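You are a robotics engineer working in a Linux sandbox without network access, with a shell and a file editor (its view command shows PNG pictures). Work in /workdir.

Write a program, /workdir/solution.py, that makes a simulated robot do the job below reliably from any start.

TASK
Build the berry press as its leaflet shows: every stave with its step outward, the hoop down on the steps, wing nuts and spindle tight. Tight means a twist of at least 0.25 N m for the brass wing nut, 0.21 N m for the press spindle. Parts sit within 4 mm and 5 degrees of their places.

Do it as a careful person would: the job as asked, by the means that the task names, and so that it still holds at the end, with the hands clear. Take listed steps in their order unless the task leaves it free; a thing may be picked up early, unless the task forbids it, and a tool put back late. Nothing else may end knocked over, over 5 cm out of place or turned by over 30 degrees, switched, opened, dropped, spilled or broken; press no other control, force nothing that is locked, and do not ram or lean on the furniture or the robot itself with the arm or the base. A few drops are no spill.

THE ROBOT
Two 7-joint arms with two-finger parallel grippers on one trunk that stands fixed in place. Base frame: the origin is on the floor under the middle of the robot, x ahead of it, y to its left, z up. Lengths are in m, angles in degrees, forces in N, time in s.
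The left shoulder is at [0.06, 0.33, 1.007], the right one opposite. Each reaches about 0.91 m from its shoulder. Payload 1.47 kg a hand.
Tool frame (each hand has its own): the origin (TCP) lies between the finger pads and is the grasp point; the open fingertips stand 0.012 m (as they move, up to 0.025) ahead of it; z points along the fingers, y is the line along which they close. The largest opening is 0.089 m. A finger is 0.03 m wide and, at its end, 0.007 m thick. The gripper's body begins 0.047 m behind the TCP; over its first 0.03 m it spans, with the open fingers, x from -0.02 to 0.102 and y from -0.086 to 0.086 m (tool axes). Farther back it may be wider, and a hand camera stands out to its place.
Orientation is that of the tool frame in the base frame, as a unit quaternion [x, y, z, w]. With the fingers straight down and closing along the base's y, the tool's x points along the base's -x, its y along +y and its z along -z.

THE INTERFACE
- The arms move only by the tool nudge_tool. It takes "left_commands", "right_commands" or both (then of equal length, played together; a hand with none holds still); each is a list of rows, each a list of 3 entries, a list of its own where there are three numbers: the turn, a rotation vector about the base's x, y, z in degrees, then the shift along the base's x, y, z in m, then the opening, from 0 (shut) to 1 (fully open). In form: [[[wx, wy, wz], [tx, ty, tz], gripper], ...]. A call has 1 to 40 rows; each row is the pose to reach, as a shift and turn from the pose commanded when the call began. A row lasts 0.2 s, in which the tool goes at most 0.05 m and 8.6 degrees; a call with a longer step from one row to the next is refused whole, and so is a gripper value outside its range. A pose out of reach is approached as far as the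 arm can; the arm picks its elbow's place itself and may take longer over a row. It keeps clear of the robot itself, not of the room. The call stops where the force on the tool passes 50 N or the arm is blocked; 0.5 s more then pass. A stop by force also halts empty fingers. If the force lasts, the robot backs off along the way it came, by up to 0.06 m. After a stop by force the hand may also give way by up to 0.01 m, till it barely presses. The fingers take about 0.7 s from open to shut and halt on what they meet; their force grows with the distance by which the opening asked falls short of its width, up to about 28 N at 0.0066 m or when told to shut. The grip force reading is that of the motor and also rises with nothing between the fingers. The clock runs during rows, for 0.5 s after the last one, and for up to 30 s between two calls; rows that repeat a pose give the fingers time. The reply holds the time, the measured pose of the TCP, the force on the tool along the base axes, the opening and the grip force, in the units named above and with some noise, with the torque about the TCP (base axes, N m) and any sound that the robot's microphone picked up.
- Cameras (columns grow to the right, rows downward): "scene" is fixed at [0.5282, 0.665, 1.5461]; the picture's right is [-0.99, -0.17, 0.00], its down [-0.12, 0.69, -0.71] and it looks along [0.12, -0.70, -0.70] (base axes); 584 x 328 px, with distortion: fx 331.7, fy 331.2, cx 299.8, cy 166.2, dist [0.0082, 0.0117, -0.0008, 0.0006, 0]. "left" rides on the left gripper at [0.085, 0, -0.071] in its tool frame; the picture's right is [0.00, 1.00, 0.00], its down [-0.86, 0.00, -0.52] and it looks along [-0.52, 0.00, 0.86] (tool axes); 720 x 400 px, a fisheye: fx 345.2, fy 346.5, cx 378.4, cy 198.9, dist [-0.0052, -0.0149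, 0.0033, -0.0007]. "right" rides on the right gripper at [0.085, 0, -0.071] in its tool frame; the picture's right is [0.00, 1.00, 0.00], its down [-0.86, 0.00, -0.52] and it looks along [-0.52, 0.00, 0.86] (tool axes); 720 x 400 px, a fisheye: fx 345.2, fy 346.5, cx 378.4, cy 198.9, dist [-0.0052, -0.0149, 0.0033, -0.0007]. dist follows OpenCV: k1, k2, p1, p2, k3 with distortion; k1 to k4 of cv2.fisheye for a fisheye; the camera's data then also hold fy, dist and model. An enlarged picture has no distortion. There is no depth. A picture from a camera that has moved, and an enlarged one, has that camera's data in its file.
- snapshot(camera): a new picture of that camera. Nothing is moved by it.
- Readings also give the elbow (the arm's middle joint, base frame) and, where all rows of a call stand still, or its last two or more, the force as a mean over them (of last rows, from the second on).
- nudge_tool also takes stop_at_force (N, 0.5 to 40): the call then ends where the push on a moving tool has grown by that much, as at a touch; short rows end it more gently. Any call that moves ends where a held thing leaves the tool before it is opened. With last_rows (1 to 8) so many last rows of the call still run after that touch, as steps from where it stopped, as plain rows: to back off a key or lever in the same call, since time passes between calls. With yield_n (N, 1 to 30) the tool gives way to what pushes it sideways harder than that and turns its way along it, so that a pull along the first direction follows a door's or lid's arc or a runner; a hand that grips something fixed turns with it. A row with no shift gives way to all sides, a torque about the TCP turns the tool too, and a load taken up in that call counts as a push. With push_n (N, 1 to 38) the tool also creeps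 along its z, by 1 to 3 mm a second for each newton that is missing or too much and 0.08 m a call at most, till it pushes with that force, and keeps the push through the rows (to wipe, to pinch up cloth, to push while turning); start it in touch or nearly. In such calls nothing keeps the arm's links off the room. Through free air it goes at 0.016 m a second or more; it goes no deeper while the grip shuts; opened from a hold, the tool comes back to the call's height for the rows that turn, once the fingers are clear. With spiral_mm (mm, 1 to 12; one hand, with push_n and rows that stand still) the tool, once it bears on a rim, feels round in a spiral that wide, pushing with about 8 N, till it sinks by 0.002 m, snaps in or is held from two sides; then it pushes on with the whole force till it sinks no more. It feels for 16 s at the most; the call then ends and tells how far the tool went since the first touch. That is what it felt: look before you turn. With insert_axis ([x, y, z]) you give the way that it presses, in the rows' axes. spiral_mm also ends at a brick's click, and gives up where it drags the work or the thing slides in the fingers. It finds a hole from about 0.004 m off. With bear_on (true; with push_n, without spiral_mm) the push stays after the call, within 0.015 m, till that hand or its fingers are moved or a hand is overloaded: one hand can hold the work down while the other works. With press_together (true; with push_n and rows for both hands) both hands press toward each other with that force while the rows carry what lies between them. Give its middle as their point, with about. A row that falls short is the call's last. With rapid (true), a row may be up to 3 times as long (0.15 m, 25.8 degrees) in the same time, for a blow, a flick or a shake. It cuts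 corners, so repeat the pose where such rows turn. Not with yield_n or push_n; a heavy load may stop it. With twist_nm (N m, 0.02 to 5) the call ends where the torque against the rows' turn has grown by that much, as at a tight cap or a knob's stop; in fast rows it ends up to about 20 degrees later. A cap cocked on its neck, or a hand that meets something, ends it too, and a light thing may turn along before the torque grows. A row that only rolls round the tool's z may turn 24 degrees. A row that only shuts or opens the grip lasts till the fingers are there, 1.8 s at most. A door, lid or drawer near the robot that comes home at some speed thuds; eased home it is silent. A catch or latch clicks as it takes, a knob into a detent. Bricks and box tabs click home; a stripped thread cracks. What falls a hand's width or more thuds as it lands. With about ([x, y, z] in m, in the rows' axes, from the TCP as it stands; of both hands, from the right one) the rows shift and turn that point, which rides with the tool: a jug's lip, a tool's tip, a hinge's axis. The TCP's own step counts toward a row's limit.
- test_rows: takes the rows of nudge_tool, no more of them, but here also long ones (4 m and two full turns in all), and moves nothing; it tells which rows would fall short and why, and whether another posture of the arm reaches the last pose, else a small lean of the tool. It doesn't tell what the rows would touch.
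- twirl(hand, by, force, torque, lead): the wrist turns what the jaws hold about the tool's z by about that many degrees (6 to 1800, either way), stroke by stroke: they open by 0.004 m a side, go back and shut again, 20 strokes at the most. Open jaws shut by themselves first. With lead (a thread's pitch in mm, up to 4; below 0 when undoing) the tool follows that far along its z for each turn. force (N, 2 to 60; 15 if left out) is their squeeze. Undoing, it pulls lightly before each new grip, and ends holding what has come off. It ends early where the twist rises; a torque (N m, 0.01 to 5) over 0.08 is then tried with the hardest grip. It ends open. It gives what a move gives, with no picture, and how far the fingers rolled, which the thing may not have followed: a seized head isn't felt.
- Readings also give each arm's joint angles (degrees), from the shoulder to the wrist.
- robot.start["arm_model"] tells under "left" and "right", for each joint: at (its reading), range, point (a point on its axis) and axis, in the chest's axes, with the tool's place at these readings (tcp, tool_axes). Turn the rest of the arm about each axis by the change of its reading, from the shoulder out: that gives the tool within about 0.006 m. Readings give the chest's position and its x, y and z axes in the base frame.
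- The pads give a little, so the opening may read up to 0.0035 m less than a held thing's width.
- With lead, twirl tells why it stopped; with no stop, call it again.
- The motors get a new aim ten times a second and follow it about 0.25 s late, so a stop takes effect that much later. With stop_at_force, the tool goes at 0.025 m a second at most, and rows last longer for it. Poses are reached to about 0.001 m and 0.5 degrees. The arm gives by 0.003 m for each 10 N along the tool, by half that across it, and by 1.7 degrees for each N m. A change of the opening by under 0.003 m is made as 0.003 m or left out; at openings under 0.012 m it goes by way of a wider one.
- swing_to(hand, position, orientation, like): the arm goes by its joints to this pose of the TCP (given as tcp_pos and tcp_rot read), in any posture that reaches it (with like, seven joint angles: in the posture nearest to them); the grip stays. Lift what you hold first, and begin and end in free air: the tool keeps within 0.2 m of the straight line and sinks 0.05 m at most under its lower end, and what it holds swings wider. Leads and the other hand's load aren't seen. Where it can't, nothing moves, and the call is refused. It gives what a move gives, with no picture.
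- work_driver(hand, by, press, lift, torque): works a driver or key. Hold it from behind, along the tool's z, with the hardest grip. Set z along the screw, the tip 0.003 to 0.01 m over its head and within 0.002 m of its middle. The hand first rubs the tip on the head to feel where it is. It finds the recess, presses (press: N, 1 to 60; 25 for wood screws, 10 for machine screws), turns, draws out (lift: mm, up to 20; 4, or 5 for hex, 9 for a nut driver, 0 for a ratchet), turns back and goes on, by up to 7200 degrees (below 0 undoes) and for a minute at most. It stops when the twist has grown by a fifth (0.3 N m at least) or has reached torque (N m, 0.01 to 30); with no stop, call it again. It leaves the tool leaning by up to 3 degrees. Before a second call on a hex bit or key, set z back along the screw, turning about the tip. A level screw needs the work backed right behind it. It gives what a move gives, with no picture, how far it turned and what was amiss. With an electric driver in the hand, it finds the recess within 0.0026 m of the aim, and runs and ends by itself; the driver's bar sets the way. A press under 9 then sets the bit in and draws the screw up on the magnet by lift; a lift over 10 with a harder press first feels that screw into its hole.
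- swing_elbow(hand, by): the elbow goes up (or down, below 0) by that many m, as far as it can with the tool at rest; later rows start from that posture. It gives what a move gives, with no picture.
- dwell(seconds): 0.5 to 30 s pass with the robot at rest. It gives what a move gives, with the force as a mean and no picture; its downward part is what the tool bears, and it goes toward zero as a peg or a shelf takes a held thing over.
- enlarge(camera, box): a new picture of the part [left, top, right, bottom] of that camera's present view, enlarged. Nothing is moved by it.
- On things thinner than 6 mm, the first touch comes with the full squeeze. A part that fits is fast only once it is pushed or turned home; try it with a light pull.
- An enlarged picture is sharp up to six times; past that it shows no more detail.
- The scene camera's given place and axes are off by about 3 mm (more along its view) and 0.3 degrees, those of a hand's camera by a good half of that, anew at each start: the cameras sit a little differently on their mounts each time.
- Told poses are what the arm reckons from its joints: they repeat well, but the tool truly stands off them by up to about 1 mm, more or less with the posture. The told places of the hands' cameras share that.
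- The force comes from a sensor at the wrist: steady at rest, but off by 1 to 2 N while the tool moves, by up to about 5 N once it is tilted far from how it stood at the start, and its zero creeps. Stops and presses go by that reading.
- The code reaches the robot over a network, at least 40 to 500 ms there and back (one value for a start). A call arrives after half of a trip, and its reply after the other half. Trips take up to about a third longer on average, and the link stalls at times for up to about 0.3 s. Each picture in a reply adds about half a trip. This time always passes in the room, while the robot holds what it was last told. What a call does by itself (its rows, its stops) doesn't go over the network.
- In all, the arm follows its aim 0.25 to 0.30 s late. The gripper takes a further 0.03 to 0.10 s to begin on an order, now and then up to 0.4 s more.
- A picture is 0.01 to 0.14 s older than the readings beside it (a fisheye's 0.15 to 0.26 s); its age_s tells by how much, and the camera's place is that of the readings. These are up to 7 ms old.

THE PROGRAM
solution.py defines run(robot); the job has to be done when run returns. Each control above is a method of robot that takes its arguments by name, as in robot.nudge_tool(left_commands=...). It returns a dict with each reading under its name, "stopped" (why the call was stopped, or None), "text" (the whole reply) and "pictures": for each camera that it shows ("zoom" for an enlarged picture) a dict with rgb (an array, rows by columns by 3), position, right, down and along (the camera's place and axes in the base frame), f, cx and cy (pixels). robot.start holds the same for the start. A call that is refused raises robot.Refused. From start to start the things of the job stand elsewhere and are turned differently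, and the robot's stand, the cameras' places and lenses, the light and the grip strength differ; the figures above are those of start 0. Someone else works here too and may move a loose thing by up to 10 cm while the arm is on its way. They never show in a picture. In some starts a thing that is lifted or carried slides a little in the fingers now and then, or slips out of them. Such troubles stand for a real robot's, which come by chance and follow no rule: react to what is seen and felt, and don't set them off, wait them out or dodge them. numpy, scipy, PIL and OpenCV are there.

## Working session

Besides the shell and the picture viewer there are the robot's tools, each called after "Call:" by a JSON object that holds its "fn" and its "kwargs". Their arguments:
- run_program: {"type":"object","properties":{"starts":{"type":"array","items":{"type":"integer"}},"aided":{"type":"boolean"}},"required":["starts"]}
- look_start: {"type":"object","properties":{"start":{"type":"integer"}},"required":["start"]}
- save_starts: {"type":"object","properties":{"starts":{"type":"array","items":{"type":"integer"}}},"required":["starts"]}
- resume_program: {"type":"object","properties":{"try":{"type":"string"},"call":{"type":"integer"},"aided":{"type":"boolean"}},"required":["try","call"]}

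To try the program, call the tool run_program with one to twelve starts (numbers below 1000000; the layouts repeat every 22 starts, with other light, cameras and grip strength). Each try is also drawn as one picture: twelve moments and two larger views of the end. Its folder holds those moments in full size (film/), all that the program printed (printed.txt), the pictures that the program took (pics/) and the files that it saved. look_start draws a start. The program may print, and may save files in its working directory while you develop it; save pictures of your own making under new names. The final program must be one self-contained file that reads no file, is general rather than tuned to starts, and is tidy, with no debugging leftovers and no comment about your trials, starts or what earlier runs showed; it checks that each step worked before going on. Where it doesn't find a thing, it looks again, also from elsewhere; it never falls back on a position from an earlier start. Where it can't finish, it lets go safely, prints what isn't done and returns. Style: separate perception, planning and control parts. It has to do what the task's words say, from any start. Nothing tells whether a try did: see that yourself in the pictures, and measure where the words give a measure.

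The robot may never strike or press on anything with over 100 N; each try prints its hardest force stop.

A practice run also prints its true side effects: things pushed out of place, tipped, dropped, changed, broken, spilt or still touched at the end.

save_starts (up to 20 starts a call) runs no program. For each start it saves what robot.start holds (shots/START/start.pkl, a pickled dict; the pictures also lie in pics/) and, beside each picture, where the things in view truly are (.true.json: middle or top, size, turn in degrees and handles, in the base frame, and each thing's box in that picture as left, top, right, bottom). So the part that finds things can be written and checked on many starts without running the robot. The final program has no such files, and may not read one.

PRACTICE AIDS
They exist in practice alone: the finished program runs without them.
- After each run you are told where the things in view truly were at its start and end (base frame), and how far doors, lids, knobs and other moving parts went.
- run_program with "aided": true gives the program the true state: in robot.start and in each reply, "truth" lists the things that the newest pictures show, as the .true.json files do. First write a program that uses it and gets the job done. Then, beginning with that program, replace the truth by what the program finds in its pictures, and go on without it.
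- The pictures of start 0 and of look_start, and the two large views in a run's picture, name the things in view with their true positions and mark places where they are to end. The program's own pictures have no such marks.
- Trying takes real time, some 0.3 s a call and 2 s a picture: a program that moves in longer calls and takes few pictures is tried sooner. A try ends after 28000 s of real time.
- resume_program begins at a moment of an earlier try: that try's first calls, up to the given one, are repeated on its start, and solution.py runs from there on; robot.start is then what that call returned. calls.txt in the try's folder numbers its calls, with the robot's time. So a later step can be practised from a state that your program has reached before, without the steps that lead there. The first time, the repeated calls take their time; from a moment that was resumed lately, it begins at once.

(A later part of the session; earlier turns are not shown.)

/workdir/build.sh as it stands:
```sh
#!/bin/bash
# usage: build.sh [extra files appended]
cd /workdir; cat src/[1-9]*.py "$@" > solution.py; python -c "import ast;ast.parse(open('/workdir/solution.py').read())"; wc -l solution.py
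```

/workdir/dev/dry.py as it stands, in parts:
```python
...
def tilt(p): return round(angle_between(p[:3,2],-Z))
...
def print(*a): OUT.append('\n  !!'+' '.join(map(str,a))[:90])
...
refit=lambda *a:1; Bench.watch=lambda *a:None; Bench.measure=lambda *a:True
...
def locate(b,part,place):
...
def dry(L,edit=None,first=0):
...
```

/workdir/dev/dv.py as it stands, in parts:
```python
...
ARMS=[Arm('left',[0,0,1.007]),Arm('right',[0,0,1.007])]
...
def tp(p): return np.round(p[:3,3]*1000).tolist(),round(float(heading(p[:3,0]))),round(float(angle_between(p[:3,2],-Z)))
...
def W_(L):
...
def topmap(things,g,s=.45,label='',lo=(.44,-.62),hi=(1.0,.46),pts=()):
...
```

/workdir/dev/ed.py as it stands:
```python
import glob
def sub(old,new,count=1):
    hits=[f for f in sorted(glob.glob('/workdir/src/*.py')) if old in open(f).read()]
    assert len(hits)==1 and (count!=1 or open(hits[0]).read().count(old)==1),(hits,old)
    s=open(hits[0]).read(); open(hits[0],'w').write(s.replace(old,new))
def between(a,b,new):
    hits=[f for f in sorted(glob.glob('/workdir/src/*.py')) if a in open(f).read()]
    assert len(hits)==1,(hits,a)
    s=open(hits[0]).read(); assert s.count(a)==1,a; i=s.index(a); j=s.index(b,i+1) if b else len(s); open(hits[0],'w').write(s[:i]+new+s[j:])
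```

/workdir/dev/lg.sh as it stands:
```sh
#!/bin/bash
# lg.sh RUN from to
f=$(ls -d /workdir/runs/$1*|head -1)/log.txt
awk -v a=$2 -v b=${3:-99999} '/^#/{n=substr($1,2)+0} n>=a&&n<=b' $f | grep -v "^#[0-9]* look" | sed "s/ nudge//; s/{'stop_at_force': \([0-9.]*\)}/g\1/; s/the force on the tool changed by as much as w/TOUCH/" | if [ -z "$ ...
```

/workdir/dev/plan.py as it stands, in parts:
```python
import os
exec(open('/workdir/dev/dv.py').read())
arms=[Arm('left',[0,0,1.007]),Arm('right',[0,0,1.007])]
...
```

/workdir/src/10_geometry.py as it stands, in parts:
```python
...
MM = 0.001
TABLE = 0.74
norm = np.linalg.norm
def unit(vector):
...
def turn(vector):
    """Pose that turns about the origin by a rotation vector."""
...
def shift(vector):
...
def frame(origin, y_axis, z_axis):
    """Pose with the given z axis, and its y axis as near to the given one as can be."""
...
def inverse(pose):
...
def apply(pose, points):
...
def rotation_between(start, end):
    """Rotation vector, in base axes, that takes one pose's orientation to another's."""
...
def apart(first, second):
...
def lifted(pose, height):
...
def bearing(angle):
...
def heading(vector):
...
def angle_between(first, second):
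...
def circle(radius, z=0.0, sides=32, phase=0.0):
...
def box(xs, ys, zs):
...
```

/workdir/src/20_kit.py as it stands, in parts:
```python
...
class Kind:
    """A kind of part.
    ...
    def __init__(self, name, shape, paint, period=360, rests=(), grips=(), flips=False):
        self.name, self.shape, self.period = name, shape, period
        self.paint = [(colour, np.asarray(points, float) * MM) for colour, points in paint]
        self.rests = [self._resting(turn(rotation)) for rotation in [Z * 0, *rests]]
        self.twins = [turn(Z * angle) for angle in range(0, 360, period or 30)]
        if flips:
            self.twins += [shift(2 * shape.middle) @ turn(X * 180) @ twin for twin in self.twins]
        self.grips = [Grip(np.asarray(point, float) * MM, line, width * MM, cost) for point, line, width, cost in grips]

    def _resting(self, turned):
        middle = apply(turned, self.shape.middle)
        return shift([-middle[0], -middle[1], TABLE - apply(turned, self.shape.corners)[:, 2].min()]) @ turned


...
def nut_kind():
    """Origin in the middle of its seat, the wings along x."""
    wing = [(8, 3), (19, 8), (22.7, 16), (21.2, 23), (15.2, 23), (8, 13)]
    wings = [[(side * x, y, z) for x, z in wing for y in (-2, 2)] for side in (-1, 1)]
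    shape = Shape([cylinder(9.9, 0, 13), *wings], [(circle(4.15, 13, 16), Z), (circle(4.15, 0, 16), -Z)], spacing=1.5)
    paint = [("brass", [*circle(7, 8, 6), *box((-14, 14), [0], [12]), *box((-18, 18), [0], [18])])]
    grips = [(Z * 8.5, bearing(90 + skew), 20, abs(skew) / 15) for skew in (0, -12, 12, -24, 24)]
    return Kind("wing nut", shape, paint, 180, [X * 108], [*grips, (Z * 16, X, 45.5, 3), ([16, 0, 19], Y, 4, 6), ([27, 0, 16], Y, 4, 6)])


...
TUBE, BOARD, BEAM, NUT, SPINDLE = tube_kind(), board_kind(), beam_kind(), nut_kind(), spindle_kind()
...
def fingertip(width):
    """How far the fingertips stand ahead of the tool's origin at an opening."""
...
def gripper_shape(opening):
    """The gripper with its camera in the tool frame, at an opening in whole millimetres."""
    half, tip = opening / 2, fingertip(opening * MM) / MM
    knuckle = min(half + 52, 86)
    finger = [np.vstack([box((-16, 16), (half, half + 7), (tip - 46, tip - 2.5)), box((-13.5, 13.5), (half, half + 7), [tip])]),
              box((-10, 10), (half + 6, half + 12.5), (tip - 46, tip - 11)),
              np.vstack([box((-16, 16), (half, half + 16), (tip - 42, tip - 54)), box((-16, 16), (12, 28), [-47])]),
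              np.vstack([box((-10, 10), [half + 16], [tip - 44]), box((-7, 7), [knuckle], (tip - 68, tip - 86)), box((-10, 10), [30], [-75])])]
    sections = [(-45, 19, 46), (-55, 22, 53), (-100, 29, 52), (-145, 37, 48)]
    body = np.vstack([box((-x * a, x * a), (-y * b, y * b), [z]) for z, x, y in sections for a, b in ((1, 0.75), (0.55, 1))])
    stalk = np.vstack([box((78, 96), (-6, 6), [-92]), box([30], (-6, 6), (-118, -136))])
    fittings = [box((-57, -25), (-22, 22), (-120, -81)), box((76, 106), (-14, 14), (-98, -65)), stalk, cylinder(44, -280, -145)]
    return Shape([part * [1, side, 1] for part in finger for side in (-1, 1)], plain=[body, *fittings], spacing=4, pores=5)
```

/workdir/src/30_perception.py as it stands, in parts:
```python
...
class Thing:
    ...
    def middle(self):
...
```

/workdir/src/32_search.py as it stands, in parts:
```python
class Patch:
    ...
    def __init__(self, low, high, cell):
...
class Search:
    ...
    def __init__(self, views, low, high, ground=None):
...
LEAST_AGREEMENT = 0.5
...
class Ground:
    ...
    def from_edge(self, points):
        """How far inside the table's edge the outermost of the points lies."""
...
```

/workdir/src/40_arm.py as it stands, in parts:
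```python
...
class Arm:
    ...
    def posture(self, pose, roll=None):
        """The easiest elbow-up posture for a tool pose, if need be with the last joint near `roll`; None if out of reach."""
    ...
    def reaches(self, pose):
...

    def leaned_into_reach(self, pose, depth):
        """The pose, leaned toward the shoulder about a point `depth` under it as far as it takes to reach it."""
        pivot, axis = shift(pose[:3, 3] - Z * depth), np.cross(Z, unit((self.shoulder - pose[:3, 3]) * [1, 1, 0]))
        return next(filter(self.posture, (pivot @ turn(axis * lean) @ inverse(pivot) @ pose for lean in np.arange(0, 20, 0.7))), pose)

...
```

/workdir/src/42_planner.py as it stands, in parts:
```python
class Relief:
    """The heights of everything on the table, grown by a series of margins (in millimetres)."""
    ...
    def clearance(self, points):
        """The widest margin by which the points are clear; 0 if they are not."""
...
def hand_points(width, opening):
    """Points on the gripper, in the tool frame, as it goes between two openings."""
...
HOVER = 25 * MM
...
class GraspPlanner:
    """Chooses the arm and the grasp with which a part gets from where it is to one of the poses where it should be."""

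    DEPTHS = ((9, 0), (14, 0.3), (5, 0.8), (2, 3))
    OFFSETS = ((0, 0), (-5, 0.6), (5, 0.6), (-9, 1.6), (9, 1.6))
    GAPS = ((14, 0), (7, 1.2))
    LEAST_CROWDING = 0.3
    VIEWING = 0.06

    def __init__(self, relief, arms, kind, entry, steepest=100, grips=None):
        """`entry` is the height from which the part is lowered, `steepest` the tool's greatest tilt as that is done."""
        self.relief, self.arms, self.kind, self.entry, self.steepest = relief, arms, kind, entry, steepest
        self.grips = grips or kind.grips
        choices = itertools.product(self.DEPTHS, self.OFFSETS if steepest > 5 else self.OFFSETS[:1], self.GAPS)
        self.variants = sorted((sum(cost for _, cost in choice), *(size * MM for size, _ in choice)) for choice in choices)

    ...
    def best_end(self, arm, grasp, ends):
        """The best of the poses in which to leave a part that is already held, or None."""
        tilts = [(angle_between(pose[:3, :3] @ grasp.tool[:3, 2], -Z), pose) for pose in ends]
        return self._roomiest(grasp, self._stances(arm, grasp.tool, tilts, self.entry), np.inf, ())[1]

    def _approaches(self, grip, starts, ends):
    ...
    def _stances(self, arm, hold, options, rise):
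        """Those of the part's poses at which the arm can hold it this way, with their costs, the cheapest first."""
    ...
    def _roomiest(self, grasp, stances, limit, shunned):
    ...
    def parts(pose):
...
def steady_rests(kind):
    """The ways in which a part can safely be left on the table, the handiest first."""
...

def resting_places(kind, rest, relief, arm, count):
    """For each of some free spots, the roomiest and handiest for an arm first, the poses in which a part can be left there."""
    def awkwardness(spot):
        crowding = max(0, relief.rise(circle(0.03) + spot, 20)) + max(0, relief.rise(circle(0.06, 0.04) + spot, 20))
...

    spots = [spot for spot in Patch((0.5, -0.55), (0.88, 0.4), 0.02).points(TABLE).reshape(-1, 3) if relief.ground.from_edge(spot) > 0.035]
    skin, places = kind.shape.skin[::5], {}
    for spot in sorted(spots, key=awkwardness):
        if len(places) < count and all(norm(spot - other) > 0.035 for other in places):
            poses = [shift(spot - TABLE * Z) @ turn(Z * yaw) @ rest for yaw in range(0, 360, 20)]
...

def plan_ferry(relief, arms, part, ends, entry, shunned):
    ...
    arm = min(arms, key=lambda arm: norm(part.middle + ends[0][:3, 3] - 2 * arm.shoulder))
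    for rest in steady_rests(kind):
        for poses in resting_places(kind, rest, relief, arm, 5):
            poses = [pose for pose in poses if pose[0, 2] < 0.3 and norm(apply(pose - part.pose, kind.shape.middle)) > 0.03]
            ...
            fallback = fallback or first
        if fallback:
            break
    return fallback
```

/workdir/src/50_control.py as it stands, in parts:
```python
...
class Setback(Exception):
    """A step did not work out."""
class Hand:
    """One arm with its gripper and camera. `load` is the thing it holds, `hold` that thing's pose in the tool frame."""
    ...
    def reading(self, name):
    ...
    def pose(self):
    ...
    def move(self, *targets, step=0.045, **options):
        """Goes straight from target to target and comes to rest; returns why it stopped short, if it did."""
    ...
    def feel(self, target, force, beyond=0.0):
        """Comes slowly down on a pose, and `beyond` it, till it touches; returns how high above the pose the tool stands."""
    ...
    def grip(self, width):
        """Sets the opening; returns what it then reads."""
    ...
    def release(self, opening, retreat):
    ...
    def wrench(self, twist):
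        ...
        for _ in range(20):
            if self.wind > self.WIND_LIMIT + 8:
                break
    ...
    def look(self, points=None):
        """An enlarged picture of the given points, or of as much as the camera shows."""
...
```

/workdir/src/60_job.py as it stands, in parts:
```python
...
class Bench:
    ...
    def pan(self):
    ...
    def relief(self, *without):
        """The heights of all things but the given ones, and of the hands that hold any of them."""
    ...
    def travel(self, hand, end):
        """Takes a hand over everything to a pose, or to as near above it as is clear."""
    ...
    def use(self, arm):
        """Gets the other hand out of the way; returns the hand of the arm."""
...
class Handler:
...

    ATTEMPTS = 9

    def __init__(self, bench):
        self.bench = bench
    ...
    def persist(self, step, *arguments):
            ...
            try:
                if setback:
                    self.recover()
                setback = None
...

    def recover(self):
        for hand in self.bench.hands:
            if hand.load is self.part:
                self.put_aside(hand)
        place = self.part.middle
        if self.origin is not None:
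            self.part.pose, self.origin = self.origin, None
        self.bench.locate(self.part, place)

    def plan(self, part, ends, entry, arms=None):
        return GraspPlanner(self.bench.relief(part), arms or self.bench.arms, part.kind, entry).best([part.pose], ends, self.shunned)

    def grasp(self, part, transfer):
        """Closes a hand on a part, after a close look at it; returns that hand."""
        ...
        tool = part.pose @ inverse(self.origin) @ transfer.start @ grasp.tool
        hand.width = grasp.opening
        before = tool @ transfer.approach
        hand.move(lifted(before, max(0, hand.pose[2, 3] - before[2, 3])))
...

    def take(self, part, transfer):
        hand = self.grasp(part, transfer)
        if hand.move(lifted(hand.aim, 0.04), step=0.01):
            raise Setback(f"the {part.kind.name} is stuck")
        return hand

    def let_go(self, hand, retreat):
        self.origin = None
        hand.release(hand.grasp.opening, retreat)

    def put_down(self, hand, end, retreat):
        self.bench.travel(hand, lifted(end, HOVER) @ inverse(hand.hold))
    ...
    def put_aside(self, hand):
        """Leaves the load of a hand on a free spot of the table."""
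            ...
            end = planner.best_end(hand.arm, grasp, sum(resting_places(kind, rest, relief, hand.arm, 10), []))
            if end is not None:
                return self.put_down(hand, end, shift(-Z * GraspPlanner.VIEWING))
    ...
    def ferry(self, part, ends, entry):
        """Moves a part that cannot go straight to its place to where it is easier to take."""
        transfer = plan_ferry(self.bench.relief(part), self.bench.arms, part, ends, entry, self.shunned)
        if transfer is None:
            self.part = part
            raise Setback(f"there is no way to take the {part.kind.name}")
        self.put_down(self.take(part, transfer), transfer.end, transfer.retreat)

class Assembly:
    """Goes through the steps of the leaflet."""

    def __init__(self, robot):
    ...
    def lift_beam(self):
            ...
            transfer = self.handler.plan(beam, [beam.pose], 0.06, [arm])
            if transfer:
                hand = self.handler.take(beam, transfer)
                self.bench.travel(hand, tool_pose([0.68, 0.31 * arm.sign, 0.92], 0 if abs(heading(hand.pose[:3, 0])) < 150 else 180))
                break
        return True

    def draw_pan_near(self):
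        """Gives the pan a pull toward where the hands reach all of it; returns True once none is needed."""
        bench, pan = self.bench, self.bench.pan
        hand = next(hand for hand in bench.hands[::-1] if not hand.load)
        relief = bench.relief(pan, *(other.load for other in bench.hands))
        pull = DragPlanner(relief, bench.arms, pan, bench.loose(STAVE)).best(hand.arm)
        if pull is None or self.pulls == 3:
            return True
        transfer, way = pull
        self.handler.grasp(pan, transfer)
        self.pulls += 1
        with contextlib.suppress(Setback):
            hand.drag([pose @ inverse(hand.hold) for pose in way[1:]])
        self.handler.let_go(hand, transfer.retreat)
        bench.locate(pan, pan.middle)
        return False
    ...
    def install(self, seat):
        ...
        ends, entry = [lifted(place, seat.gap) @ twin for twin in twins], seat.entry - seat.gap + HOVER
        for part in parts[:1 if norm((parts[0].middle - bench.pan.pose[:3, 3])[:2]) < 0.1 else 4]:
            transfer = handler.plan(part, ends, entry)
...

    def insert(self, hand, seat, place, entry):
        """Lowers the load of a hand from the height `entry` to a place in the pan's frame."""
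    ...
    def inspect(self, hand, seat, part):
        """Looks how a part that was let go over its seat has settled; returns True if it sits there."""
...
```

```bash
cd /workdir && cat > tmp/e1.py <<'EOF'
import sys; sys.path.insert(0,'/workdir/dev')
from ed import *
sub('''    return Kind("wing nut", shape, paint, 180, [X * 108], [*grips, (Z * 16, X, 45.5, 3), ([16, 0, 19], Y, 4, 6), ([27, 0, 16], Y, 4, 6)])
''','''    grips += [(Z * 16, X, 45.5, 3), ([16, 0, 19], Y, 4, 6), ([27, 0, 16], Y, 4, 6), ([0, 9, 6.5], Z, 13, 6)]
    return Kind("wing nut", shape, paint, 180, [X * 90, X * 108], grips)
''')
between('''    sections = [(-45, 19, 46)''','''    stalk = np.vstack''','''    sections = [[(-45, 19, 46), (-55, 20.5, 53), (-77, 20.5, 53)], [(-77, 25.5, 53), (-100, 29, 52), (-145, 37, 48)]]
    body = [np.vstack([box((-x * a, x * a), (-y * b, y * b), [z]) for z, x, y in part for a, b in ((1, 0.75), (0.55, 1))]) for part in sections]
''')
sub('plain=[body, *fittings]','plain=[*body, *fittings]')
EOF
python tmp/e1.py && OMP_NUM_THREADS=1 timeout 500 python dev/dry.py 0 & 
cd /workdir; sleep 1; dev/lg.sh 021_start63 0 2000 | grep -n "PRINT\|TRACK" | tail -20; tail -30 runs/021_start63/log.txt | cut -c1-220; wait
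```

```text
48:    TRACK pan * (605.6 -48.9 740.3 y123.7 t0.5) moved 1.4 1.5 -3.1 like 0.82 TRUTH d 16.1 11.7 0.7 dyaw 179.7 tilt 0
566:!! PRINT 497 Setback: spindle did not go in.
567:!! PRINT 497 Stopped, because there is no room to put the spindle down. Not done: spindle.
#482 look r [178, 0, 578, 400]
    register pan (601.4 -43.0 739.9 y134.6 t0.0) moved -10.6 13.8 0.0 rot 0.0 0.0 5.1 score 0.63  TRUTH d 11.1 18.7 0.4 dyaw -170.4 tilt 0
#483 look l [444, 18, 674, 248]
    align pan moved 2.5 -3.8 1.9 rot 0.06 0.15 0.20 score 0.54
    held spindle (611.4 -56.5 1004.9 y9.7 t0.4) moved -0.2 -0.4 0.4 rot -0.2 0.0 0.0 score 0.57 0.83 0.35 
#484 t1073 nudge r 2  (605.7 -64.2 987.9 y105.2 t73.4) F -0.1 -0.2 -1.9 M -0.09 0.00 0.05 w13.5 j7 -122  
#485 t1075 nudge r 17 {'stop_at_force': 5} (606.1 -63.8 964.6 y105.3 t73.6) F 0.4 -0.2 0.2 M 0.00 0.00 0.05 w13.5 j7 -124  the force on the tool changed by as much as w
#486 t1092 nudge r 3 {'push_n': 8, 'spiral_mm': 4} (605.8 -63.7 962.8 y108.2 t74.0) F 1.7 0.5 5.8 M 0.23 -0.07 -0.01 w13.2 j7 -125  
   TEXT the right tool went since the first touch: [-0.0004, 0.0001, -0.002]
#487 t1094 nudge r 5  (604.8 -64.6 983.5 y106.0 t73.6) F 0.0 -0.3 -1.9 M -0.06 0.00 0.04 w13.2 j7 -122 e -1.0 -0.9 -4.3 SHORT J -25 36 38 97 58 70 -122 
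#488 t1096 nudge r 6  (605.8 -64.1 988.2 y103.7 t73.7) F 0.0 -0.6 -1.6 M -0.10 0.00 0.04 w13.2 j7 -121  
#489 look r [178, 0, 578, 400]
    register pan (612.2 -47.4 739.9 y134.6 t0.0) moved 10.8 -4.4 0.0 rot 0.0 0.0 -0.0 score 0.68  TRUTH d 22.0 14.3 0.4 dyaw -170.4 tilt 0
#490 look l [445, 14, 671, 240]
    align pan moved -3.0 -0.0 0.1 rot -0.01 -0.03 0.04 score 0.37
    held spindle (601.8 -40.6 1006.4 y9.1 t1.9) moved 1.3 2.2 1.2 rot -0.7 -1.8 -5.6 score 0.75  
#491 t1101 nudge r 7  (617.8 -70.3 986.6 y104.1 t75.0) F 0.5 -0.3 -1.7 M -0.09 0.01 0.10 w13.2 j7 -117  
#492 look r [178, 0, 578, 400]
    register pan (617.2 -47.1 739.9 y139.5 t0.0) moved 4.4 0.9 0.0 rot 0.0 0.0 4.9 score 0.53  TRUTH d 26.3 15.1 0.4 dyaw -165.5 tilt 0
#493 look l [445, 14, 671, 240]
    align pan moved -4.1 -0.3 0.6 rot 0.02 0.00 0.00 score 0.24
    held spindle (612.2 -47.8 1005.3 y14.6 t0.0) moved 0.1 -0.3 0.0 rot -0.1 -0.0 0.0 score 0.72  
#494 t1106 nudge r 2  (624.4 -68.7 986.4 y109.2 t75.2) F 0.2 -0.2 -2.0 M -0.05 0.00 0.06 w13.2 j7 -115  
#495 t1108 nudge r 17 {'stop_at_force': 5} (624.6 -68.7 962.1 y109.4 t75.3) F 0.6 -0.5 0.0 M -0.01 0.00 0.05 w13.2 j7 -117  the force on the tool changed by as much as w
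#496 t1125 nudge r 3 {'push_n': 8, 'spiral_mm': 4} (624.1 -69.0 960.8 y111.1 t75.7) F 1.8 1.9 4.8 M 0.31 -0.05 -0.03 w13.2 j7 -118  
   TEXT the right tool went since the first touch: [-0.0007, 0.0001, -0.0011]
#497 t1127 nudge r 5  (623.1 -70.3 982.0 y108.7 t75.1) F 0.3 -0.3 -2.2 M -0.02 0.01 0.07 w13.2 j7 -115 e -1.0 -1.3 -4.2 SHORT J -20 49 36 76 47 84 -115 
!! PRINT 497 Setback: spindle did not go in.
!! PRINT 497 Stopped, because there is no room to put the spindle down. Not done: spindle.
#498 t1134 nudge r 26  (499.5 -419.8 1060.3 y-12.9 t38.0) F 0.4 -0.7 -1.8 M 0.03 0.13 0.08 w13.2 j7 -40  
L0 92s pan(612, -44, -74) rod609 pan:R2.1/7>7/r20,20 sta:L4.6/15>15/r20,3 win:R9.1/53>52/r20,8/w45 F-win:R9.2/10>8/r3,20/w13 win:R10.0/15>75/r12,5/w45 spi:R5.1/25>52/r8,5/w13
```

```bash
cd /workdir && ls runs | tail -20; grep -n "SAVE" runs/021_start56/log.txt | tail -8; python - <<'EOF'
import pickle
s=pickle.load(open('/workdir/shots/0/start.pkl','rb'))
m=s['arm_model']
for k in m: 
    print(k, m[k] if not isinstance(m[k],dict) else [ (j['range']) for j in m[k]['joints']])
EOF
awk '/SAVE .* install wing nut 1/{f=1} f{print} /SAVE .* tighten wing nut 1/{exit}' runs/021_start56/log.txt | cut -c1-200 | sed -n '8,26p;60,80p'
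```

```text
020_start45
020_start46
020_start47
020_start48
020_start49
020_start50
020_start51
020_start52
020_start53
020_start54
020_start55
021_start45
021_start49
021_start55
021_start56
021_start59
021_start60
021_start63
021_start64
021_start65
445:== SAVE 308 install tube 2 real 1136 cpu 158
469:== SAVE 324 install beam real 1176 cpu 161
493:== SAVE 340 install wing nut 1 real 1218 cpu 169
555:== SAVE 390 tighten wing nut 1 real 1392 cpu 172
579:== SAVE 406 install wing nut 2 real 1430 cpu 178
634:== SAVE 454 tighten wing nut 2 real 1650 cpu 181
663:== SAVE 472 install spindle real 1706 cpu 192
725:== SAVE 527 tighten spindle real 1942 cpu 199
    seated wing nut (548.7 139.9 899.2 y41.1 t0.2) moved -0.1 -0.2 1.1 rot 0.1 -0.1 -0.4 score 0.80 0.81 0.79 
#345 t759 nudge l 2  (549.6 139.8 976.7 y41.4 t0.3) F 0.6 -0.4 -0.8 M 0.05 0.06 -0.02 w55.6 j7 61  
#346 t762 nudge l 14 {'stop_at_force': 7} (549.1 140.4 927.8 y41.4 t0.3) F 0.7 -0.3 -0.8 M 0.04 0.07 -0.02 w55.6 j7 60  
#347 t764 nudge l 2  (549.0 140.4 932.2 y41.4 t0.3) F 0.7 -0.3 -0.9 M 0.03 0.06 -0.01 w55.6 j7 60  
#348 t764 nudge l 2  (548.4 139.3 927.6 y41.4 t0.3) F 0.6 -0.4 -1.0 M 0.06 0.06 -0.02 w55.6 j7 60  
#349 t766 nudge l 2  (548.4 139.4 927.7 y41.4 t0.3) F 0.3 -0.2 -0.8 M 0.04 0.05 -0.02 w20.0 j7 60  
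#350 t770 nudge l 11 {'push_n': 4, 'twist_nm': 0.15} (550.2 139.7 926.6 y160.8 t0.5) F 1.3 -0.1 2.9 M -0.03 0.01 0.02 w20.0 j7 -176  
   TEXT left hand out of reach, approached as far as the arm can: row 11 (row 11: joint 7 at its end (1 is at the shoulder); short by 0.0 m and 2.0 degrees)
#351 t771 nudge l 2  (548.6 139.7 923.9 y160.8 t0.3) F 1.0 -0.2 -1.0 M 0.02 0.12 -0.02 w56.0 j7 -175 e -1.6 0.0 -2.7 
#352 t776 nudge l 17  (548.4 139.3 927.2 y160.7 t0.1) F 0.4 -0.3 -0.7 M 0.03 0.03 -0.01 w56.0 j7 175  
#353 t777 nudge l 2  (548.6 139.5 927.2 y160.5 t0.2) F 0.5 -0.2 -0.8 M 0.02 0.04 -0.02 w56.0 j7 175  
#354 t778 nudge l 2  (549.0 140.3 927.5 y160.7 t0.3) F 1.2 1.5 -0.5 M 0.09 0.04 -0.01 w20.0 j7 175  
#355 t783 nudge l 16 {'push_n': 4, 'twist_nm': 0.15} (548.6 140.6 926.2 y162.1 t0.2) F -1.6 2.8 4.2 M 0.04 0.12 0.01 w20.0 j7 -176  
   TEXT left hand out of reach, approached as far as the arm can: row 16 (row 16: joint 7 at its end (1 is at the shoulder); short by 0.0 m and 2.0 degrees)
#356 t784 nudge l 2  (548.6 140.6 926.2 y161.9 t0.3) F 0.5 -0.3 -0.8 M 0.03 0.05 -0.01 w56.0 j7 -176  
#357 t789 nudge l 17  (548.9 140.4 927.2 y162.2 t0.2) F 0.5 0.2 -1.0 M -0.02 0.04 -0.02 w56.0 j7 175 e 0.3 -0.2 -3.0 
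#358 t790 nudge l 2  (548.5 139.6 925.2 y162.1 t0.2) F 0.6 -0.2 -0.7 M 0.02 0.06 -0.02 w56.0 j7 175  
#359 t791 nudge l 2  (548.7 140.4 925.2 y162.1 t0.2) F 1.0 2.0 -0.5 M 0.04 0.02 0.00 w20.0 j7 175  
#360 t796 nudge l 16 {'push_n': 4, 'twist_nm': 0.15} (548.5 140.4 923.8 y162.5 t0.3) F 0.3 3.0 3.5 M 0.04 0.14 0.03 w20.0 j7 -176  
#390 look r [85, 18, 319, 252]
    align pan moved 0.5 1.3 0.6 rot 0.07 0.10 -0.12 score 0.73
    seated wing nut (549.0 140.7 891.2 y-157.8 t0.2) moved 0.3 0.3 -8.0 rot -0.3 -0.3 161.1 score 0.86 0.92 0.80 
== SAVE 390 tighten wing nut 1 real 1392 cpu 172Traceback (most recent call last):
  File "<stdin>", line 5, in <module>
KeyError: 'joints'
```

```bash
cd /workdir && cat > tmp/e2.py <<'EOF'
import sys; sys.path.insert(0,'/workdir/dev')
from ed import *
sub('if self.wind > self.WIND_LIMIT + 8:','if self.wind >= self.WIND_LIMIT:')
between('''    def recover(self):''','''    def plan(self, part''','''    def recover(self):
        for hand in self.bench.hands:
            if hand.load is self.part:
                self.put_aside(hand)
        place = self.part.middle
        if self.origin is not None:
            self.part.pose, self.origin = self.origin, None
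        self.bench.locate(self.part, place)

''')
sub('''                if setback:
                    self.recover()''','''                if setback and self.part:
                    self.recover()''')
between('''    def grasp(self, part, transfer):''','''        hand.width = grasp.opening
''','''    def sight(self, hand, part, transfer):
        """Takes a close look at a part that is to be grasped; returns the tool pose for that."""
        grasp, planned = transfer.grasp, transfer.start @ transfer.grasp.tool
        hand.width = max(0.06, grasp.opening)
        self.bench.travel(hand, planned @ transfer.approach)
        if refit(part, [hand.look(apply(part.pose, part.shape.corners))], self.bench.things) < LEAST_AGREEMENT:
            raise Setback(f"the {part.kind.name} is not where it was")
        tool = part.pose @ inverse(self.origin) @ planned
        if apart(tool, planned) > 3 * MM or norm(rotation_between(tool, planned)) > 4:
            if not (hand.arm.reaches(tool) and self.bench.relief(part).clearance(apply(tool, hand_points(grasp.width, grasp.opening)))):
                self.part = None
                raise Setback(f"the {part.kind.name} needs another grasp")
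        return tool

    def grasp(self, part, transfer):
        """Closes a hand on a part; returns that hand."""
        self.part, self.origin = part, part.pose
        hand, grasp = self.bench.use(transfer.arm), transfer.grasp
        tool = self.sight(hand, part, transfer)
''')
between('''    def take(self, part, transfer):''','''    def let_go''','''    def take(self, part, transfer):
        """Lifts a part; one that sticks or slides toward the fingertips is set back."""
        hand = self.grasp(part, transfer)
        start, opening = hand.aim, hand.opening
        if hand.move(lifted(start, 0.04), step=0.01) or hand.opening < opening - 3 * MM:
            hand.feel(start, 4)
            hand.release(transfer.grasp.opening, transfer.approach)
            raise Setback(f"the {part.kind.name} did not come along")
        return hand

''')
between('''        for rest in steady_rests(kind):
            end = planner.best_end''','''            if end is not None:''','''        for drop, rest in itertools.product((0, 0.008, 0.025), [*steady_rests(kind), kind.resting(self.part.pose)]):
            ends = [lifted(pose, drop) @ twin for pose in sum(resting_places(kind, rest, relief, hand.arm, 8), []) for twin in kind.twins]
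            end = planner.best_end(hand.arm, grasp, ends)
''')
sub('self._resting(turn(rotation))','self.resting(turn(rotation))')
sub('''    def _resting(self, turned):
''','''    def resting(self, turned):
        """The pose on the table, with the middle over the base's origin, of a part that is turned this way."""
''')
sub('''        tilts = [(angle_between(pose[:3, :3] @ grasp.tool[:3, 2], -Z), pose) for pose in ends]
        return self._roomiest(grasp, self._stances(arm, grasp.tool, tilts, self.entry), np.inf, ())[1]''','''        tilts = [(angle_between(pose[:3, :3] @ grasp.tool[:3, 2], -Z), pose) for pose in ends]
        options = [(tilt, pose) for tilt, pose in tilts if tilt < self.steepest]
        return self._roomiest(grasp, self._stances(arm, grasp.tool, options, self.entry), np.inf, ())[1]''')
EOF
python tmp/e2.py && grep -n "steepest" src/*.py; (OMP_NUM_THREADS=1 timeout 500 python dev/dry.py 13 16 &  OMP_NUM_THREADS=1 timeout 500 python dev/dry.py 15 9; wait)
```

```text
src/42_planner.py:64:    def __init__(self, relief, arms, kind, entry, steepest=100, grips=None):
src/42_planner.py:65:        """`entry` is the height from which the part is lowered, `steepest` the tool's greatest tilt as that is done."""
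src/42_planner.py:66:        self.relief, self.arms, self.kind, self.entry, self.steepest = relief, arms, kind, entry, steepest
src/42_planner.py:68:        choices = itertools.product(self.DEPTHS, self.OFFSETS if steepest > 5 else self.OFFSETS[:1], self.GAPS)
src/42_planner.py:98:        options = [(tilt, pose) for tilt, pose in tilts if tilt < self.steepest]
src/42_planner.py:107:                     for poses, limit in ((starts, 65), (ends, self.steepest))]
L13 72s pan(598, 58, -51) rod678 pan:R7.0/30>30/r20,20 spi:R15.4/41>45/r1,8/w13
L15 95s pan(603, -55, -49) rod644 pan:R3.2/8>8/r20,12 
  !!Setback: there is no way to take the wing nut. 
  !!FAILED there is no way to take the wing nut wing nut 2
L16 86s pan(602, -85, -45) rod642 pan:R2.4/15>15/r20,12 sta:L10.1/22>23/r20,1 win:R7.1/0>0/r12,12/w45 win:R4.6/15>15/r20,8/w45 spi:R5.7/11>75/r20,8/w13
L9 90s pan(602, -50, -47) rod648 pan:R3.1/7>7/r20,12 sta:L4.6/15>15/r20,3 win:R5.1/8>7/r5,5 F-spi:R13.7/38>37/r8,20/w10 spi:R6.0/18>68/r20,8/w13
```

```bash
cd /workdir && cat > tmp/e3.py <<'EOF'
import sys; sys.path.insert(0,'/workdir/dev')
from ed import *
between('''    def __init__(self, relief, arms, kind, entry, steepest=100''','''        self.variants = sorted''','''    def __init__(self, relief, arms, kind, entry, grips=None):
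        """`entry` is the height from which the part is lowered."""
        self.relief, self.arms, self.kind, self.entry = relief, arms, kind, entry
        self.grips = grips or kind.grips
        choices = itertools.product(self.DEPTHS, self.OFFSETS, self.GAPS)
''')
sub('''    LEAST_CROWDING = 0.3
''','''    STEEPEST_PICK, STEEPEST_PUT = 65, 100
    LEAST_CROWDING = 0.3
''')
sub('tilt < self.steepest]','tilt < self.STEEPEST_PUT]')
sub('((starts, 65), (ends, self.steepest))','((starts, self.STEEPEST_PICK), (ends, self.STEEPEST_PUT))')
EOF
python tmp/e3.py; cat dev/dv.py; python - <<'EOF'
import pickle,numpy as np
np.set_printoptions(precision=3,suppress=True)
th,_,_=pickle.load(open('/workdir/tmp/W_15.pkl','rb'))
for n,p in th:
    if n in('wing nut','board','spindle','tube','rack'): print(n,p[:3,3],p[:3,0],p[:3,2])
EOF
```

```text
import json,glob,cv2,numpy as np,inspect,sys,time
for f in sorted(glob.glob('/workdir/src/[1-4]*.py')): exec(compile(open(f).read(),f,'exec'))
def pic(f):
    f=f.replace('.png',''); j=json.load(open(f+'.json')); j={k:(np.array(v) if isinstance(v,list) else v) for k,v in j.items()}
    j['rgb']=cv2.imread(f+'.png')[:,:,::-1].copy(); return j
def mnt(c): return shift(c[:3])@turn(np.degrees(c[3:6]))
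def draw(view,things,s=1,others=None,crop=False):
    im=cv2.resize(view.rgb[:,:,::-1].copy(),None,fx=s,fy=s,interpolation=cv2.INTER_CUBIC)
    for t in things:
        i=view.edges_of(t,things if others is None else others)
        for u in view.project(apply(t.pose,t.shape.points[i])):
            cv2.circle(im,tuple(np.round(((u+.5)*s-.5)*16).astype(int)),14,(0,255,0),-1,cv2.LINE_AA,4)
    return im
def sheet(ims,cols,out='/workdir/tmp/m.png'):
    H=max(i.shape[0] for i in ims);W=max(i.shape[1] for i in ims)
    M=np.zeros(((len(ims)+cols-1)//cols*H,cols*W,3),np.uint8)
    for k,i in enumerate(ims): M[k//cols*H:k//cols*H+i.shape[0],k%cols*W:k%cols*W+i.shape[1]]=i
    cv2.imwrite(out,M)
def show(p): return np.round(p[:3,3]*1000,1).tolist(),round(float(heading(p[:3,0])),1),np.round(p[:3,2],4).tolist()
def fit_dims(make,names,items,widths=(1.0,.6,.35,.25),mount=None,posefree=(1,1,1,1,1,1),extra=False,fixed={}):
    """items: list of (pose, views, others). Fits shape dims (+poses, +camera mount)."""
    from scipy.spatial import cKDTree
    cover=Shape._cover; Shape._cover=lambda s,x:None
    par={n:inspect.signature(make).parameters[n].default for n in names}; par.update(fixed)
    poses=[i[0] for i in items]; ex=np.zeros(3)
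    for w in widths:
      for it in range(2):
        sh=make(**par); alt=[make(**{**par,n:par[n]+.05}) for n in names]
        J=[];r=[];W=[]
        for k,(p0,views,others) in enumerate(items):
            th=Thing(None,poses[k],sh)
            for m in match_edges(th,views,others,2.5*w*MM):
                miss,tr=m.misses(th.pose,w*MM); P,G=m.gradient(th.pose)
                cols=[]
                for a in alt:
                    d,i=cKDTree(a.points).query(m.points); dp=a.points[i]-m.points
                    dp-=(dp*a.tangents[i]).sum(1)[:,None]*a.tangents[i]; dp[norm(dp,axis=1)>.15*MM]=0
                    cols.append(((dp@th.pose[:3,:3].T)*G).sum(1)/(.05*MM))
                Jp=np.zeros((len(P),6*len(items))); Jp[:,6*k:6*k+6]=np.hstack([G,np.cross(P-th.pose[:3,3],G)*10])*posefree
                Rc=m.view.pose[:3,:3]
                Jc=-np.hstack([G@Rc,np.cross(P-m.view.eye,G)@Rc*3])*(mount is not None)
                Je=np.c_[m.across/m.scale*1000,((m.view.project(P)-m.view.centre)*m.across).sum(1)/m.scale*3]*extra
                J.append(np.hstack([np.array(cols).T.reshape(len(P),-1),Jp,Jc,Je]));r.append(miss);W.append(tr)
        J=np.vstack(J);r=np.concatenate(r);W=np.concatenate(W)
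        d=np.linalg.solve(J.T*W@J+np.eye(J.shape[1])*.02,J.T*W@r)
        for n,x in zip(names,d): par[n]+=x/MM
        d=d[len(names):]
        for k in range(len(items)): poses[k]=displaced(poses[k],np.degrees(d[6*k+3:6*k+6]*10),d[6*k:6*k+3])
        if mount is not None:
            mount=mount@shift(d[-9:-6])@turn(np.degrees(d[-6:-3]*3)); ex+=d[-3:]*[1000,1000,3]
            for v in {id(v):v for i in items for v in i[1]}.values(): v.pose=v.told@mount; v.centre=v.centre+d[-3:-1]*1000; v.focal*=1+3*d[-1]
    print(make.__name__,{k:round(float(v),2) for k,v in par.items()},'trust %.2f rms %.3f'%(W.mean(),np.sqrt((W*r*r).sum()/W.sum())/MM),ex if extra else '')
    for p in poses[:3]: print('  ',show(p))
    Shape._cover=cover
    return sh,poses,mount
def fk(a,q):
    q=np.array(q,float); q[::2]*=-a.sign
    R3=(turn(Z*q[0])@turn(Y*q[1])@turn(Z*q[2]))[:3,:3];R4=R3@turn(Y*q[3])[:3,:3];R6=R4@(turn(Z*q[4])@turn(Y*q[5]))[:3,:3]
    T=shift(a.shoulder+R3@a.UPPER+R4@a.FORE+R6@a.HAND);T[:3,:3]=R6@turn(Z*(q[6]+180))[:3,:3];return T
CAMERA = frame([0.085, 0, -0.071], [-0.856, 0, -0.517], [-0.517, 0, 0.856])
def told_cam(h):
    t=CAMERA.copy(); t[:3,3]=[.0844,.0004,-.071] if h=='left' else [.0841,-.0013,-.0711]; return t
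def finger_mount(files,h):
    vs=[View(pic(f),np.eye(4)) for f in files]; told=told_cam(h)
    for v in vs: v.pose=told
    t=Thing(None,np.eye(4),fingertips_shape()); a=fit_pose(t,vs,reach=6*MM,slack=(5,5,5,.05,.05,.05),finest=.15*MM)
    return inverse(told)@inverse(t.pose)@told,a
def hview(f,h,m,w=89):
    v=View(pic(f),m); v.fingers=[Thing(None,v.told@inverse(told_cam(h)),gripper_shape(w))]; return v
def survey_views(run):
    fs=sorted(glob.glob(f'/workdir/runs/{run}/pics/*zoom.png'))
    groups={'left':fs[0:4:2],'right':fs[1:4:2]} if run<'010' else {'left':fs[:3],'right':fs[3:6]}
    vs=[]
    for h,g in groups.items():
        m,a=finger_mount(g,h); vs+=[hview(f,h,m) for f in g]
    return vs
SURVEYS=[r.split('/')[-1] for r in sorted(glob.glob('/workdir/runs/009*')+glob.glob('/workdir/runs/01[012]*')) if len(glob.glob(r+'/pics/*zoom.png'))>=4]
def crop(v,t,n=450,others=[]):
    u=v.project(apply(t.pose,t.shape.corners)); c=(u.min(0)+u.max(0))/2; r=np.ptp(u,axis=0).max()/2*1.25; s=n/(2*r)
    w=View.__new__(View); w.__dict__.update(v.__dict__); w.rgb=cv2.warpAffine(v.rgb,np.array([[s,0,n/2-s*c[0]],[0,s,n/2-s*c[1]]]),(n,n),flags=cv2.INTER_CUBIC); w.focal=v.focal*s; w.centre=(v.centre-c)*s+n/2
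    return draw(w,[t],others=others)
KINDS={k.name:k for k in (PAN,STAVE,RACK,HOOP,PLATE,TUBE,BOARD,BEAM,NUT,SPINDLE)}
def world(run):
    import pickle
    th,inl,h=pickle.load(open(f'/workdir/tmp/w_{run}.pkl','rb')); g=Ground.__new__(Ground); g.inland,g.heights=inl,h
    return [Thing(KINDS[n],p) for n,p in th],g
ARMS=[Arm('left',[0,0,1.007]),Arm('right',[0,0,1.007])]
def state(run,n):
    import pickle
    th,inl,h,hs=pickle.load(open(glob.glob(f'/workdir/runs/{run}*/s{n:03d}.pkl')[0],'rb')); g=Ground.__new__(Ground); g.inland,g.heights=inl.astype(float),h
    return [Thing(KINDS[x[0]],x[1]) for x in th],g,hs
def tp(p): return np.round(p[:3,3]*1000).tolist(),round(float(heading(p[:3,0]))),round(float(angle_between(p[:3,2],-Z)))
def runviews(run,a,b,mounts=None,w=89):
    """views of calls a..b of a traced run"""
    import re,pickle
    d=glob.glob(f'/workdir/runs/{run}*')[0]; fs=sorted(glob.glob(d+'/pics/*zoom.png')); L=[]; W={'l':89,'r':89}
    for l in open(d+'/log.txt'):
        m=re.match(r'#(\d+) look (.)',l)
        if m: L.append((int(m[1]),{'l':'left','r':'right'}[m[2]],W[m[2]]))
        m=re.match(r'#\d+ t\d+ \S+ (.) .* w(\S+) j7',l)
        if m: W[m[1]]=int(np.clip(round(float(m[2])),1,89))
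    if mounts is None:
        ss=sorted(glob.glob(d+'/s*.pkl'))
        if ss: mounts=dict(zip(('left','right'),[h[0] for h in pickle.load(open(ss[0],'rb'))[3]]))
        else: mounts={h:finger_mount([f for f,l in zip(fs[:8],L) if l[1]==h],h)[0] for h in('left','right')}
    return [hview(f,h,mounts[h],w) for f,(n,h,w) in zip(fs,L) if a<=n<=b]
def W_(L):
    import pickle
    th,inl,h=pickle.load(open(f'/workdir/tmp/W_{L:02d}.pkl','rb')); g=Ground.__new__(Ground); g.inland,g.heights=inl,h
    return [Thing(KINDS[n],p) for n,p in th],g
def topmap(things,g,s=.45,label='',lo=(.44,-.62),hi=(1.0,.46),pts=()):
    R=Relief(g,things); H=R.levels[1]; a=R.PATCH.cells(np.array([*lo,0])); b=R.PATCH.cells(np.array([*hi,0]))
    im=cv2.applyColorMap(np.clip(np.sqrt(np.maximum(H-TABLE,0)/.2)*255,0,255).astype(np.uint8),cv2.COLORMAP_TURBO)
    off=cv2.resize((g.inland==0).astype(np.uint8),R.PATCH.size[::-1],interpolation=cv2.INTER_NEAREST)>0; im[off&(H<TABLE+.004)]=0
    for arm in ARMS: c=R.PATCH.low; cv2.circle(im,(int((arm.shoulder[1]-c[1])*1000),int((arm.shoulder[0]-c[0])*1000)),660,(200,200,200),1)
    for P in pts: im[R.PATCH.cells(P)]=255
    im=im[a[0]:b[0],a[1]:b[1]][::-1,::-1]; im=cv2.resize(im,None,fx=s,fy=s,interpolation=cv2.INTER_AREA if s<1 else cv2.INTER_NEAREST); cv2.putText(im,label,(4,16),0,.6,(255,255,255),2); return im
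RUNS={int(d.split('start')[1])%22:d.split('/')[-1] for d in sorted(glob.glob('/workdir/runs/019*')+glob.glob('/workdir/runs/02[01]*'))}
rack [0.589 0.236 0.74 ] [ 1.  0. -0.] [ 0. -0.  1.]
rack [ 0.589 -0.235  0.74 ] [ 1.     0.001 -0.   ] [0. 0. 1.]
board [ 0.699 -0.365  0.741] [1.    0.001 0.   ] [-0. -0.  1.]
tube [ 0.74  -0.365  0.75 ] [ 0.995 -0.103  0.   ] [-0. -0.  1.]
tube [ 0.685 -0.365  0.751] [ 1.    -0.007  0.   ] [-0. -0.  1.]
spindle [ 0.52  -0.369  0.752] [0.404 0.895 0.189] [ 0.89  -0.432  0.146]
wing nut [ 0.681 -0.243  0.739] [-0.292  0.957 -0.   ] [-0. -0.  1.]
wing nut [ 0.823 -0.395  0.748] [-0.268 -0.636 -0.724] [-0.058 -0.74   0.671]
```

```bash
cd /workdir && cat > tmp/e4.py <<'EOF'
import sys; sys.path.insert(0,'/workdir/dev')
from ed import *
between('''def resting_places(kind, rest, relief, arm, count):''','''    spots = [spot for spot in Patch''','''def unhandiness(relief, arm, spot):
    """How far a spot on the table is from an arm's easy reach, how crowded, and how near to the edge."""
    crowding = max(0, relief.rise(circle(0.03) + spot, 20)) + max(0, relief.rise(circle(0.06, 0.04) + spot, 20))
    return norm((spot - arm.shoulder - 0.4 * X)[:2]) + 2 * crowding + max(0, 0.08 - relief.ground.from_edge(spot))


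def resting_places(kind, rest, relief, arm, count):
    """For each of some free spots, the handiest for an arm first, the poses in which a part can be left there."""
''')
sub('sorted(spots, key=awkwardness)','sorted(spots, key=functools.partial(unhandiness, relief, arm))')
sub('''        if fallback:
            break
    return fallback
''','''        if fallback:
            break
    return fallback


def plan_push(relief, arm, part):
    """The tool poses between which shut fingers push a part that cannot be grasped to a handier spot; or None."""
    skin, foot = apply(part.pose, part.shape.skin), np.array([*part.middle[:2], TABLE])
    touching = max(0, relief.rise(skin, 1)) + MM
    pushes = [bearing(angle) * length for angle in range(0, 360, 15) for length in (0.03, 0.06, 0.1)]
    for push in sorted(pushes, key=lambda push: unhandiness(relief, arm, foot + push) + 20 * max(0, relief.rise(skin + push, 12))):
        if relief.ground.from_edge(skin + push) < 0.02 or any(relief.rise(skin + step, 1) > touching for step in np.linspace(0, 1.2 * push, 20)):
            continue
        behind = unit(push) * (((skin - foot) @ unit(push)).min() - 0.016)
        for side in (1, -1):
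            start = frame(foot + behind + Z * (fingertip(0) + 2 * HOVER), side * push, -Z)
            start = lifted(arm.leaned_into_reach(start, fingertip(0), 50), -2 * HOVER)
            steps = [shift(step) @ start for step in np.linspace(0, push + 0.009 * unit(push), 20)]
            rise = max(relief.rise(apply(step, hand_points(MM, MM)), 3) for step in steps) + MM
            if TABLE + rise < skin[:, 2].max() - 7 * MM and arm.posture(steps[0]) and arm.posture(lifted(steps[-1], 2 * HOVER)):
                return lifted(steps[0], rise), lifted(steps[-1], rise)
    return None
''')
sub('def leaned_into_reach(self, pose, depth):','def leaned_into_reach(self, pose, depth, most=20):')
sub('np.arange(0, 20, 0.7)','np.arange(0, most, 0.7)')
between('''        if transfer is None:
            self.part = part
''','''

class Assembly:''','''        if transfer:
            self.put_down(self.take(part, transfer), transfer.end, transfer.retreat)
        else:
            self.push(part)

    def push(self, part):
        """Pushes a part that cannot be grasped where it lies into the open."""
        self.part, self.origin = part, None
        arm = min(self.bench.arms, key=lambda arm: norm(part.middle - arm.shoulder))
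        poses = plan_push(self.bench.relief(part), arm, part)
        if poses is None:
            raise Setback(f"there is no way to take the {part.kind.name}")
        hand, (start, end) = self.bench.use(arm), poses
        hand.grip(0)
        self.bench.travel(hand, lifted(start, 0.035))
        if hand.feel(start, 5) < 4 * MM:
            hand.move(lifted(end, (hand.aim - start)[2, 3]), step=0.005, stop_at_force=5)
        hand.move(lifted(hand.aim, 0.035), step=0.01)
        part.pose = shift((end - start)[:3, 3]) @ part.pose
        self.bench.locate(part, part.middle)
''')
between('''        for part in parts[:1 if norm(''','''    def insert(self''','''        strayed = norm((parts[0].middle - bench.pan.pose[:3, 3])[:2]) < 0.1
        part, transfer = handler.choose(parts[:1 if strayed else 4], ends, entry)
        if transfer is None:
            handler.ferry(part, ends, entry)
            return False
        hand = handler.take(part, transfer)
        handler.shunned.append(transfer.end @ transfer.grasp.tool)
        self.insert(hand, seat, inverse(bench.pan.pose) @ transfer.end, entry)
        handler.let_go(hand, transfer.retreat)
        return self.inspect(hand, seat, part)

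''')
sub('''    def sight(self, hand''','''    def choose(self, parts, ends, entry):
        """The first of some parts that has an easy transfer, else the one with the least hard, and that transfer."""
        best = parts[0], None
        for part in parts:
            transfer = self.plan(part, ends, entry)
            if transfer and transfer.cost < self.EASY:
                return part, transfer
            if transfer and (best[1] is None or transfer.cost < best[1].cost - 1):
                best = part, transfer
        return best

    def sight(self, hand''')
sub('''    ATTEMPTS = 9
''','''    ATTEMPTS = 9
    EASY = 6
''')
EOF
python tmp/e4.py; cat > tmp/t1.py <<'EOF'
exec(open('/workdir/dev/dv.py').read())
th,g=W_(15); nut=[t for t in th if t.kind is NUT][1]
R=Relief(g,[t for t in th if t is not nut]); t0=time.time()
p=plan_push(R,ARMS[1],nut); print(p and [tp(x) for x in p],time.time()-t0)
cv2.imwrite('tmp/m.png',topmap(th,g,s=1.5,lo=(.44,-.62),hi=(1.0,-.1),pts=[apply(x,hand_points(MM,MM)[hand_points(MM,MM)[:,2]>.015]) for x in p or []]))
EOF
python tmp/t1.py
```

```text
[([841.0, -388.0, 792.0], -61, 17), ([747.0, -442.0, 792.0], -61, 17)] 0.5318608283996582
```

View /workdir/tmp/m.png

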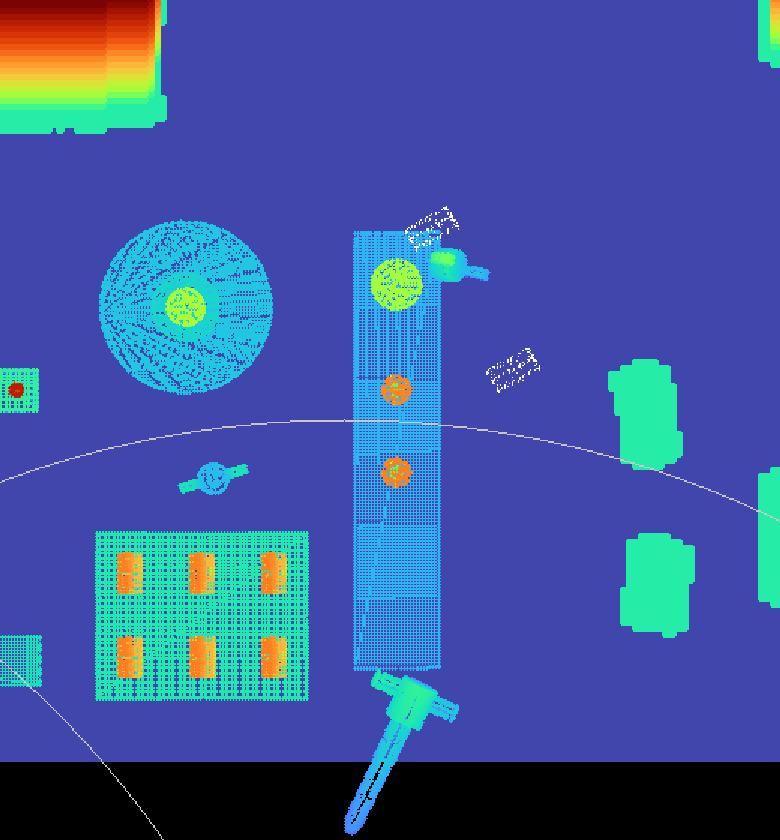

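```bash
cd /workdir && ./build.sh dev/trace.py && (OMP_NUM_THREADS=1 timeout 500 python dev/dry.py 16 &  OMP_NUM_THREADS=1 timeout 500 python dev/dry.py 3; wait)
```

```text
2197 solution.py
L16 42s pan(602, -85, -45) rod642 pan:R2.4/15>15/r20,12 
  !!Setback: the arm does not reach that far. sta:L4.4/30>30/r20,8 
  !!Setback: the arm does not reach that far. sta:L4.7/30>30/r20,8 
  !!Setback: the arm does not reach that far. sta:L4.9/30>30/r20,8 
  !!Setback: the arm does not reach that far. 
  !!FAILED the arm does not reach that far stave 9
L3 65s pan(602, 15, -52) rod661 pan:R7.1/30>30/r20,20 pla:R5.3/23>23/r20,3 win:R4.2/8>8/r3,5 spi:R7.7/3>83/r8,8/w13
```

```bash
cd /workdir && cat > tmp/t2.py <<'EOF'
exec(open('/workdir/dev/dry.py').read())
import builtins
_m=Hand.move
def move(h,*t,**o):
    if not h.arm.reaches(t[-1]):
        builtins.print([f.name for f in traceback.extract_stack()[-5:]],(h.pose[:3,3]*1000).round(),(t[-1][:3,3]*1000).round(),heading(t[-1][:3,0]),tilt(t[-1]),h.reading('joint angles').round())
        for dz in np.arange(-.02,.1,.01):
            q=h.arm.posture(lifted(t[-1],dz)); builtins.print('  ',round(dz,2),q and (q.joints.round(),round(q.strain,1)))
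        sys.exit()
    return _m(h,*t,**o)
Hand.move=move
dry(16)
EOF
OMP_NUM_THREADS=1 python tmp/t2.py
```

```text
['install', 'insert', '<lambda>', 'feel', 'move'] [ 620. -136.  960.] [ 626. -152.  960.] -150.52034128641012 30 [  54.   55.  -13.   43.  -19.   76. -100.]
   -0.02 None
   -0.01 None
   0.0 None
   0.01 None
   0.02 None
   0.03 None
   0.04 None
   0.05 None
   0.06 None
   0.07 None
   0.08 None
   0.09 None
```

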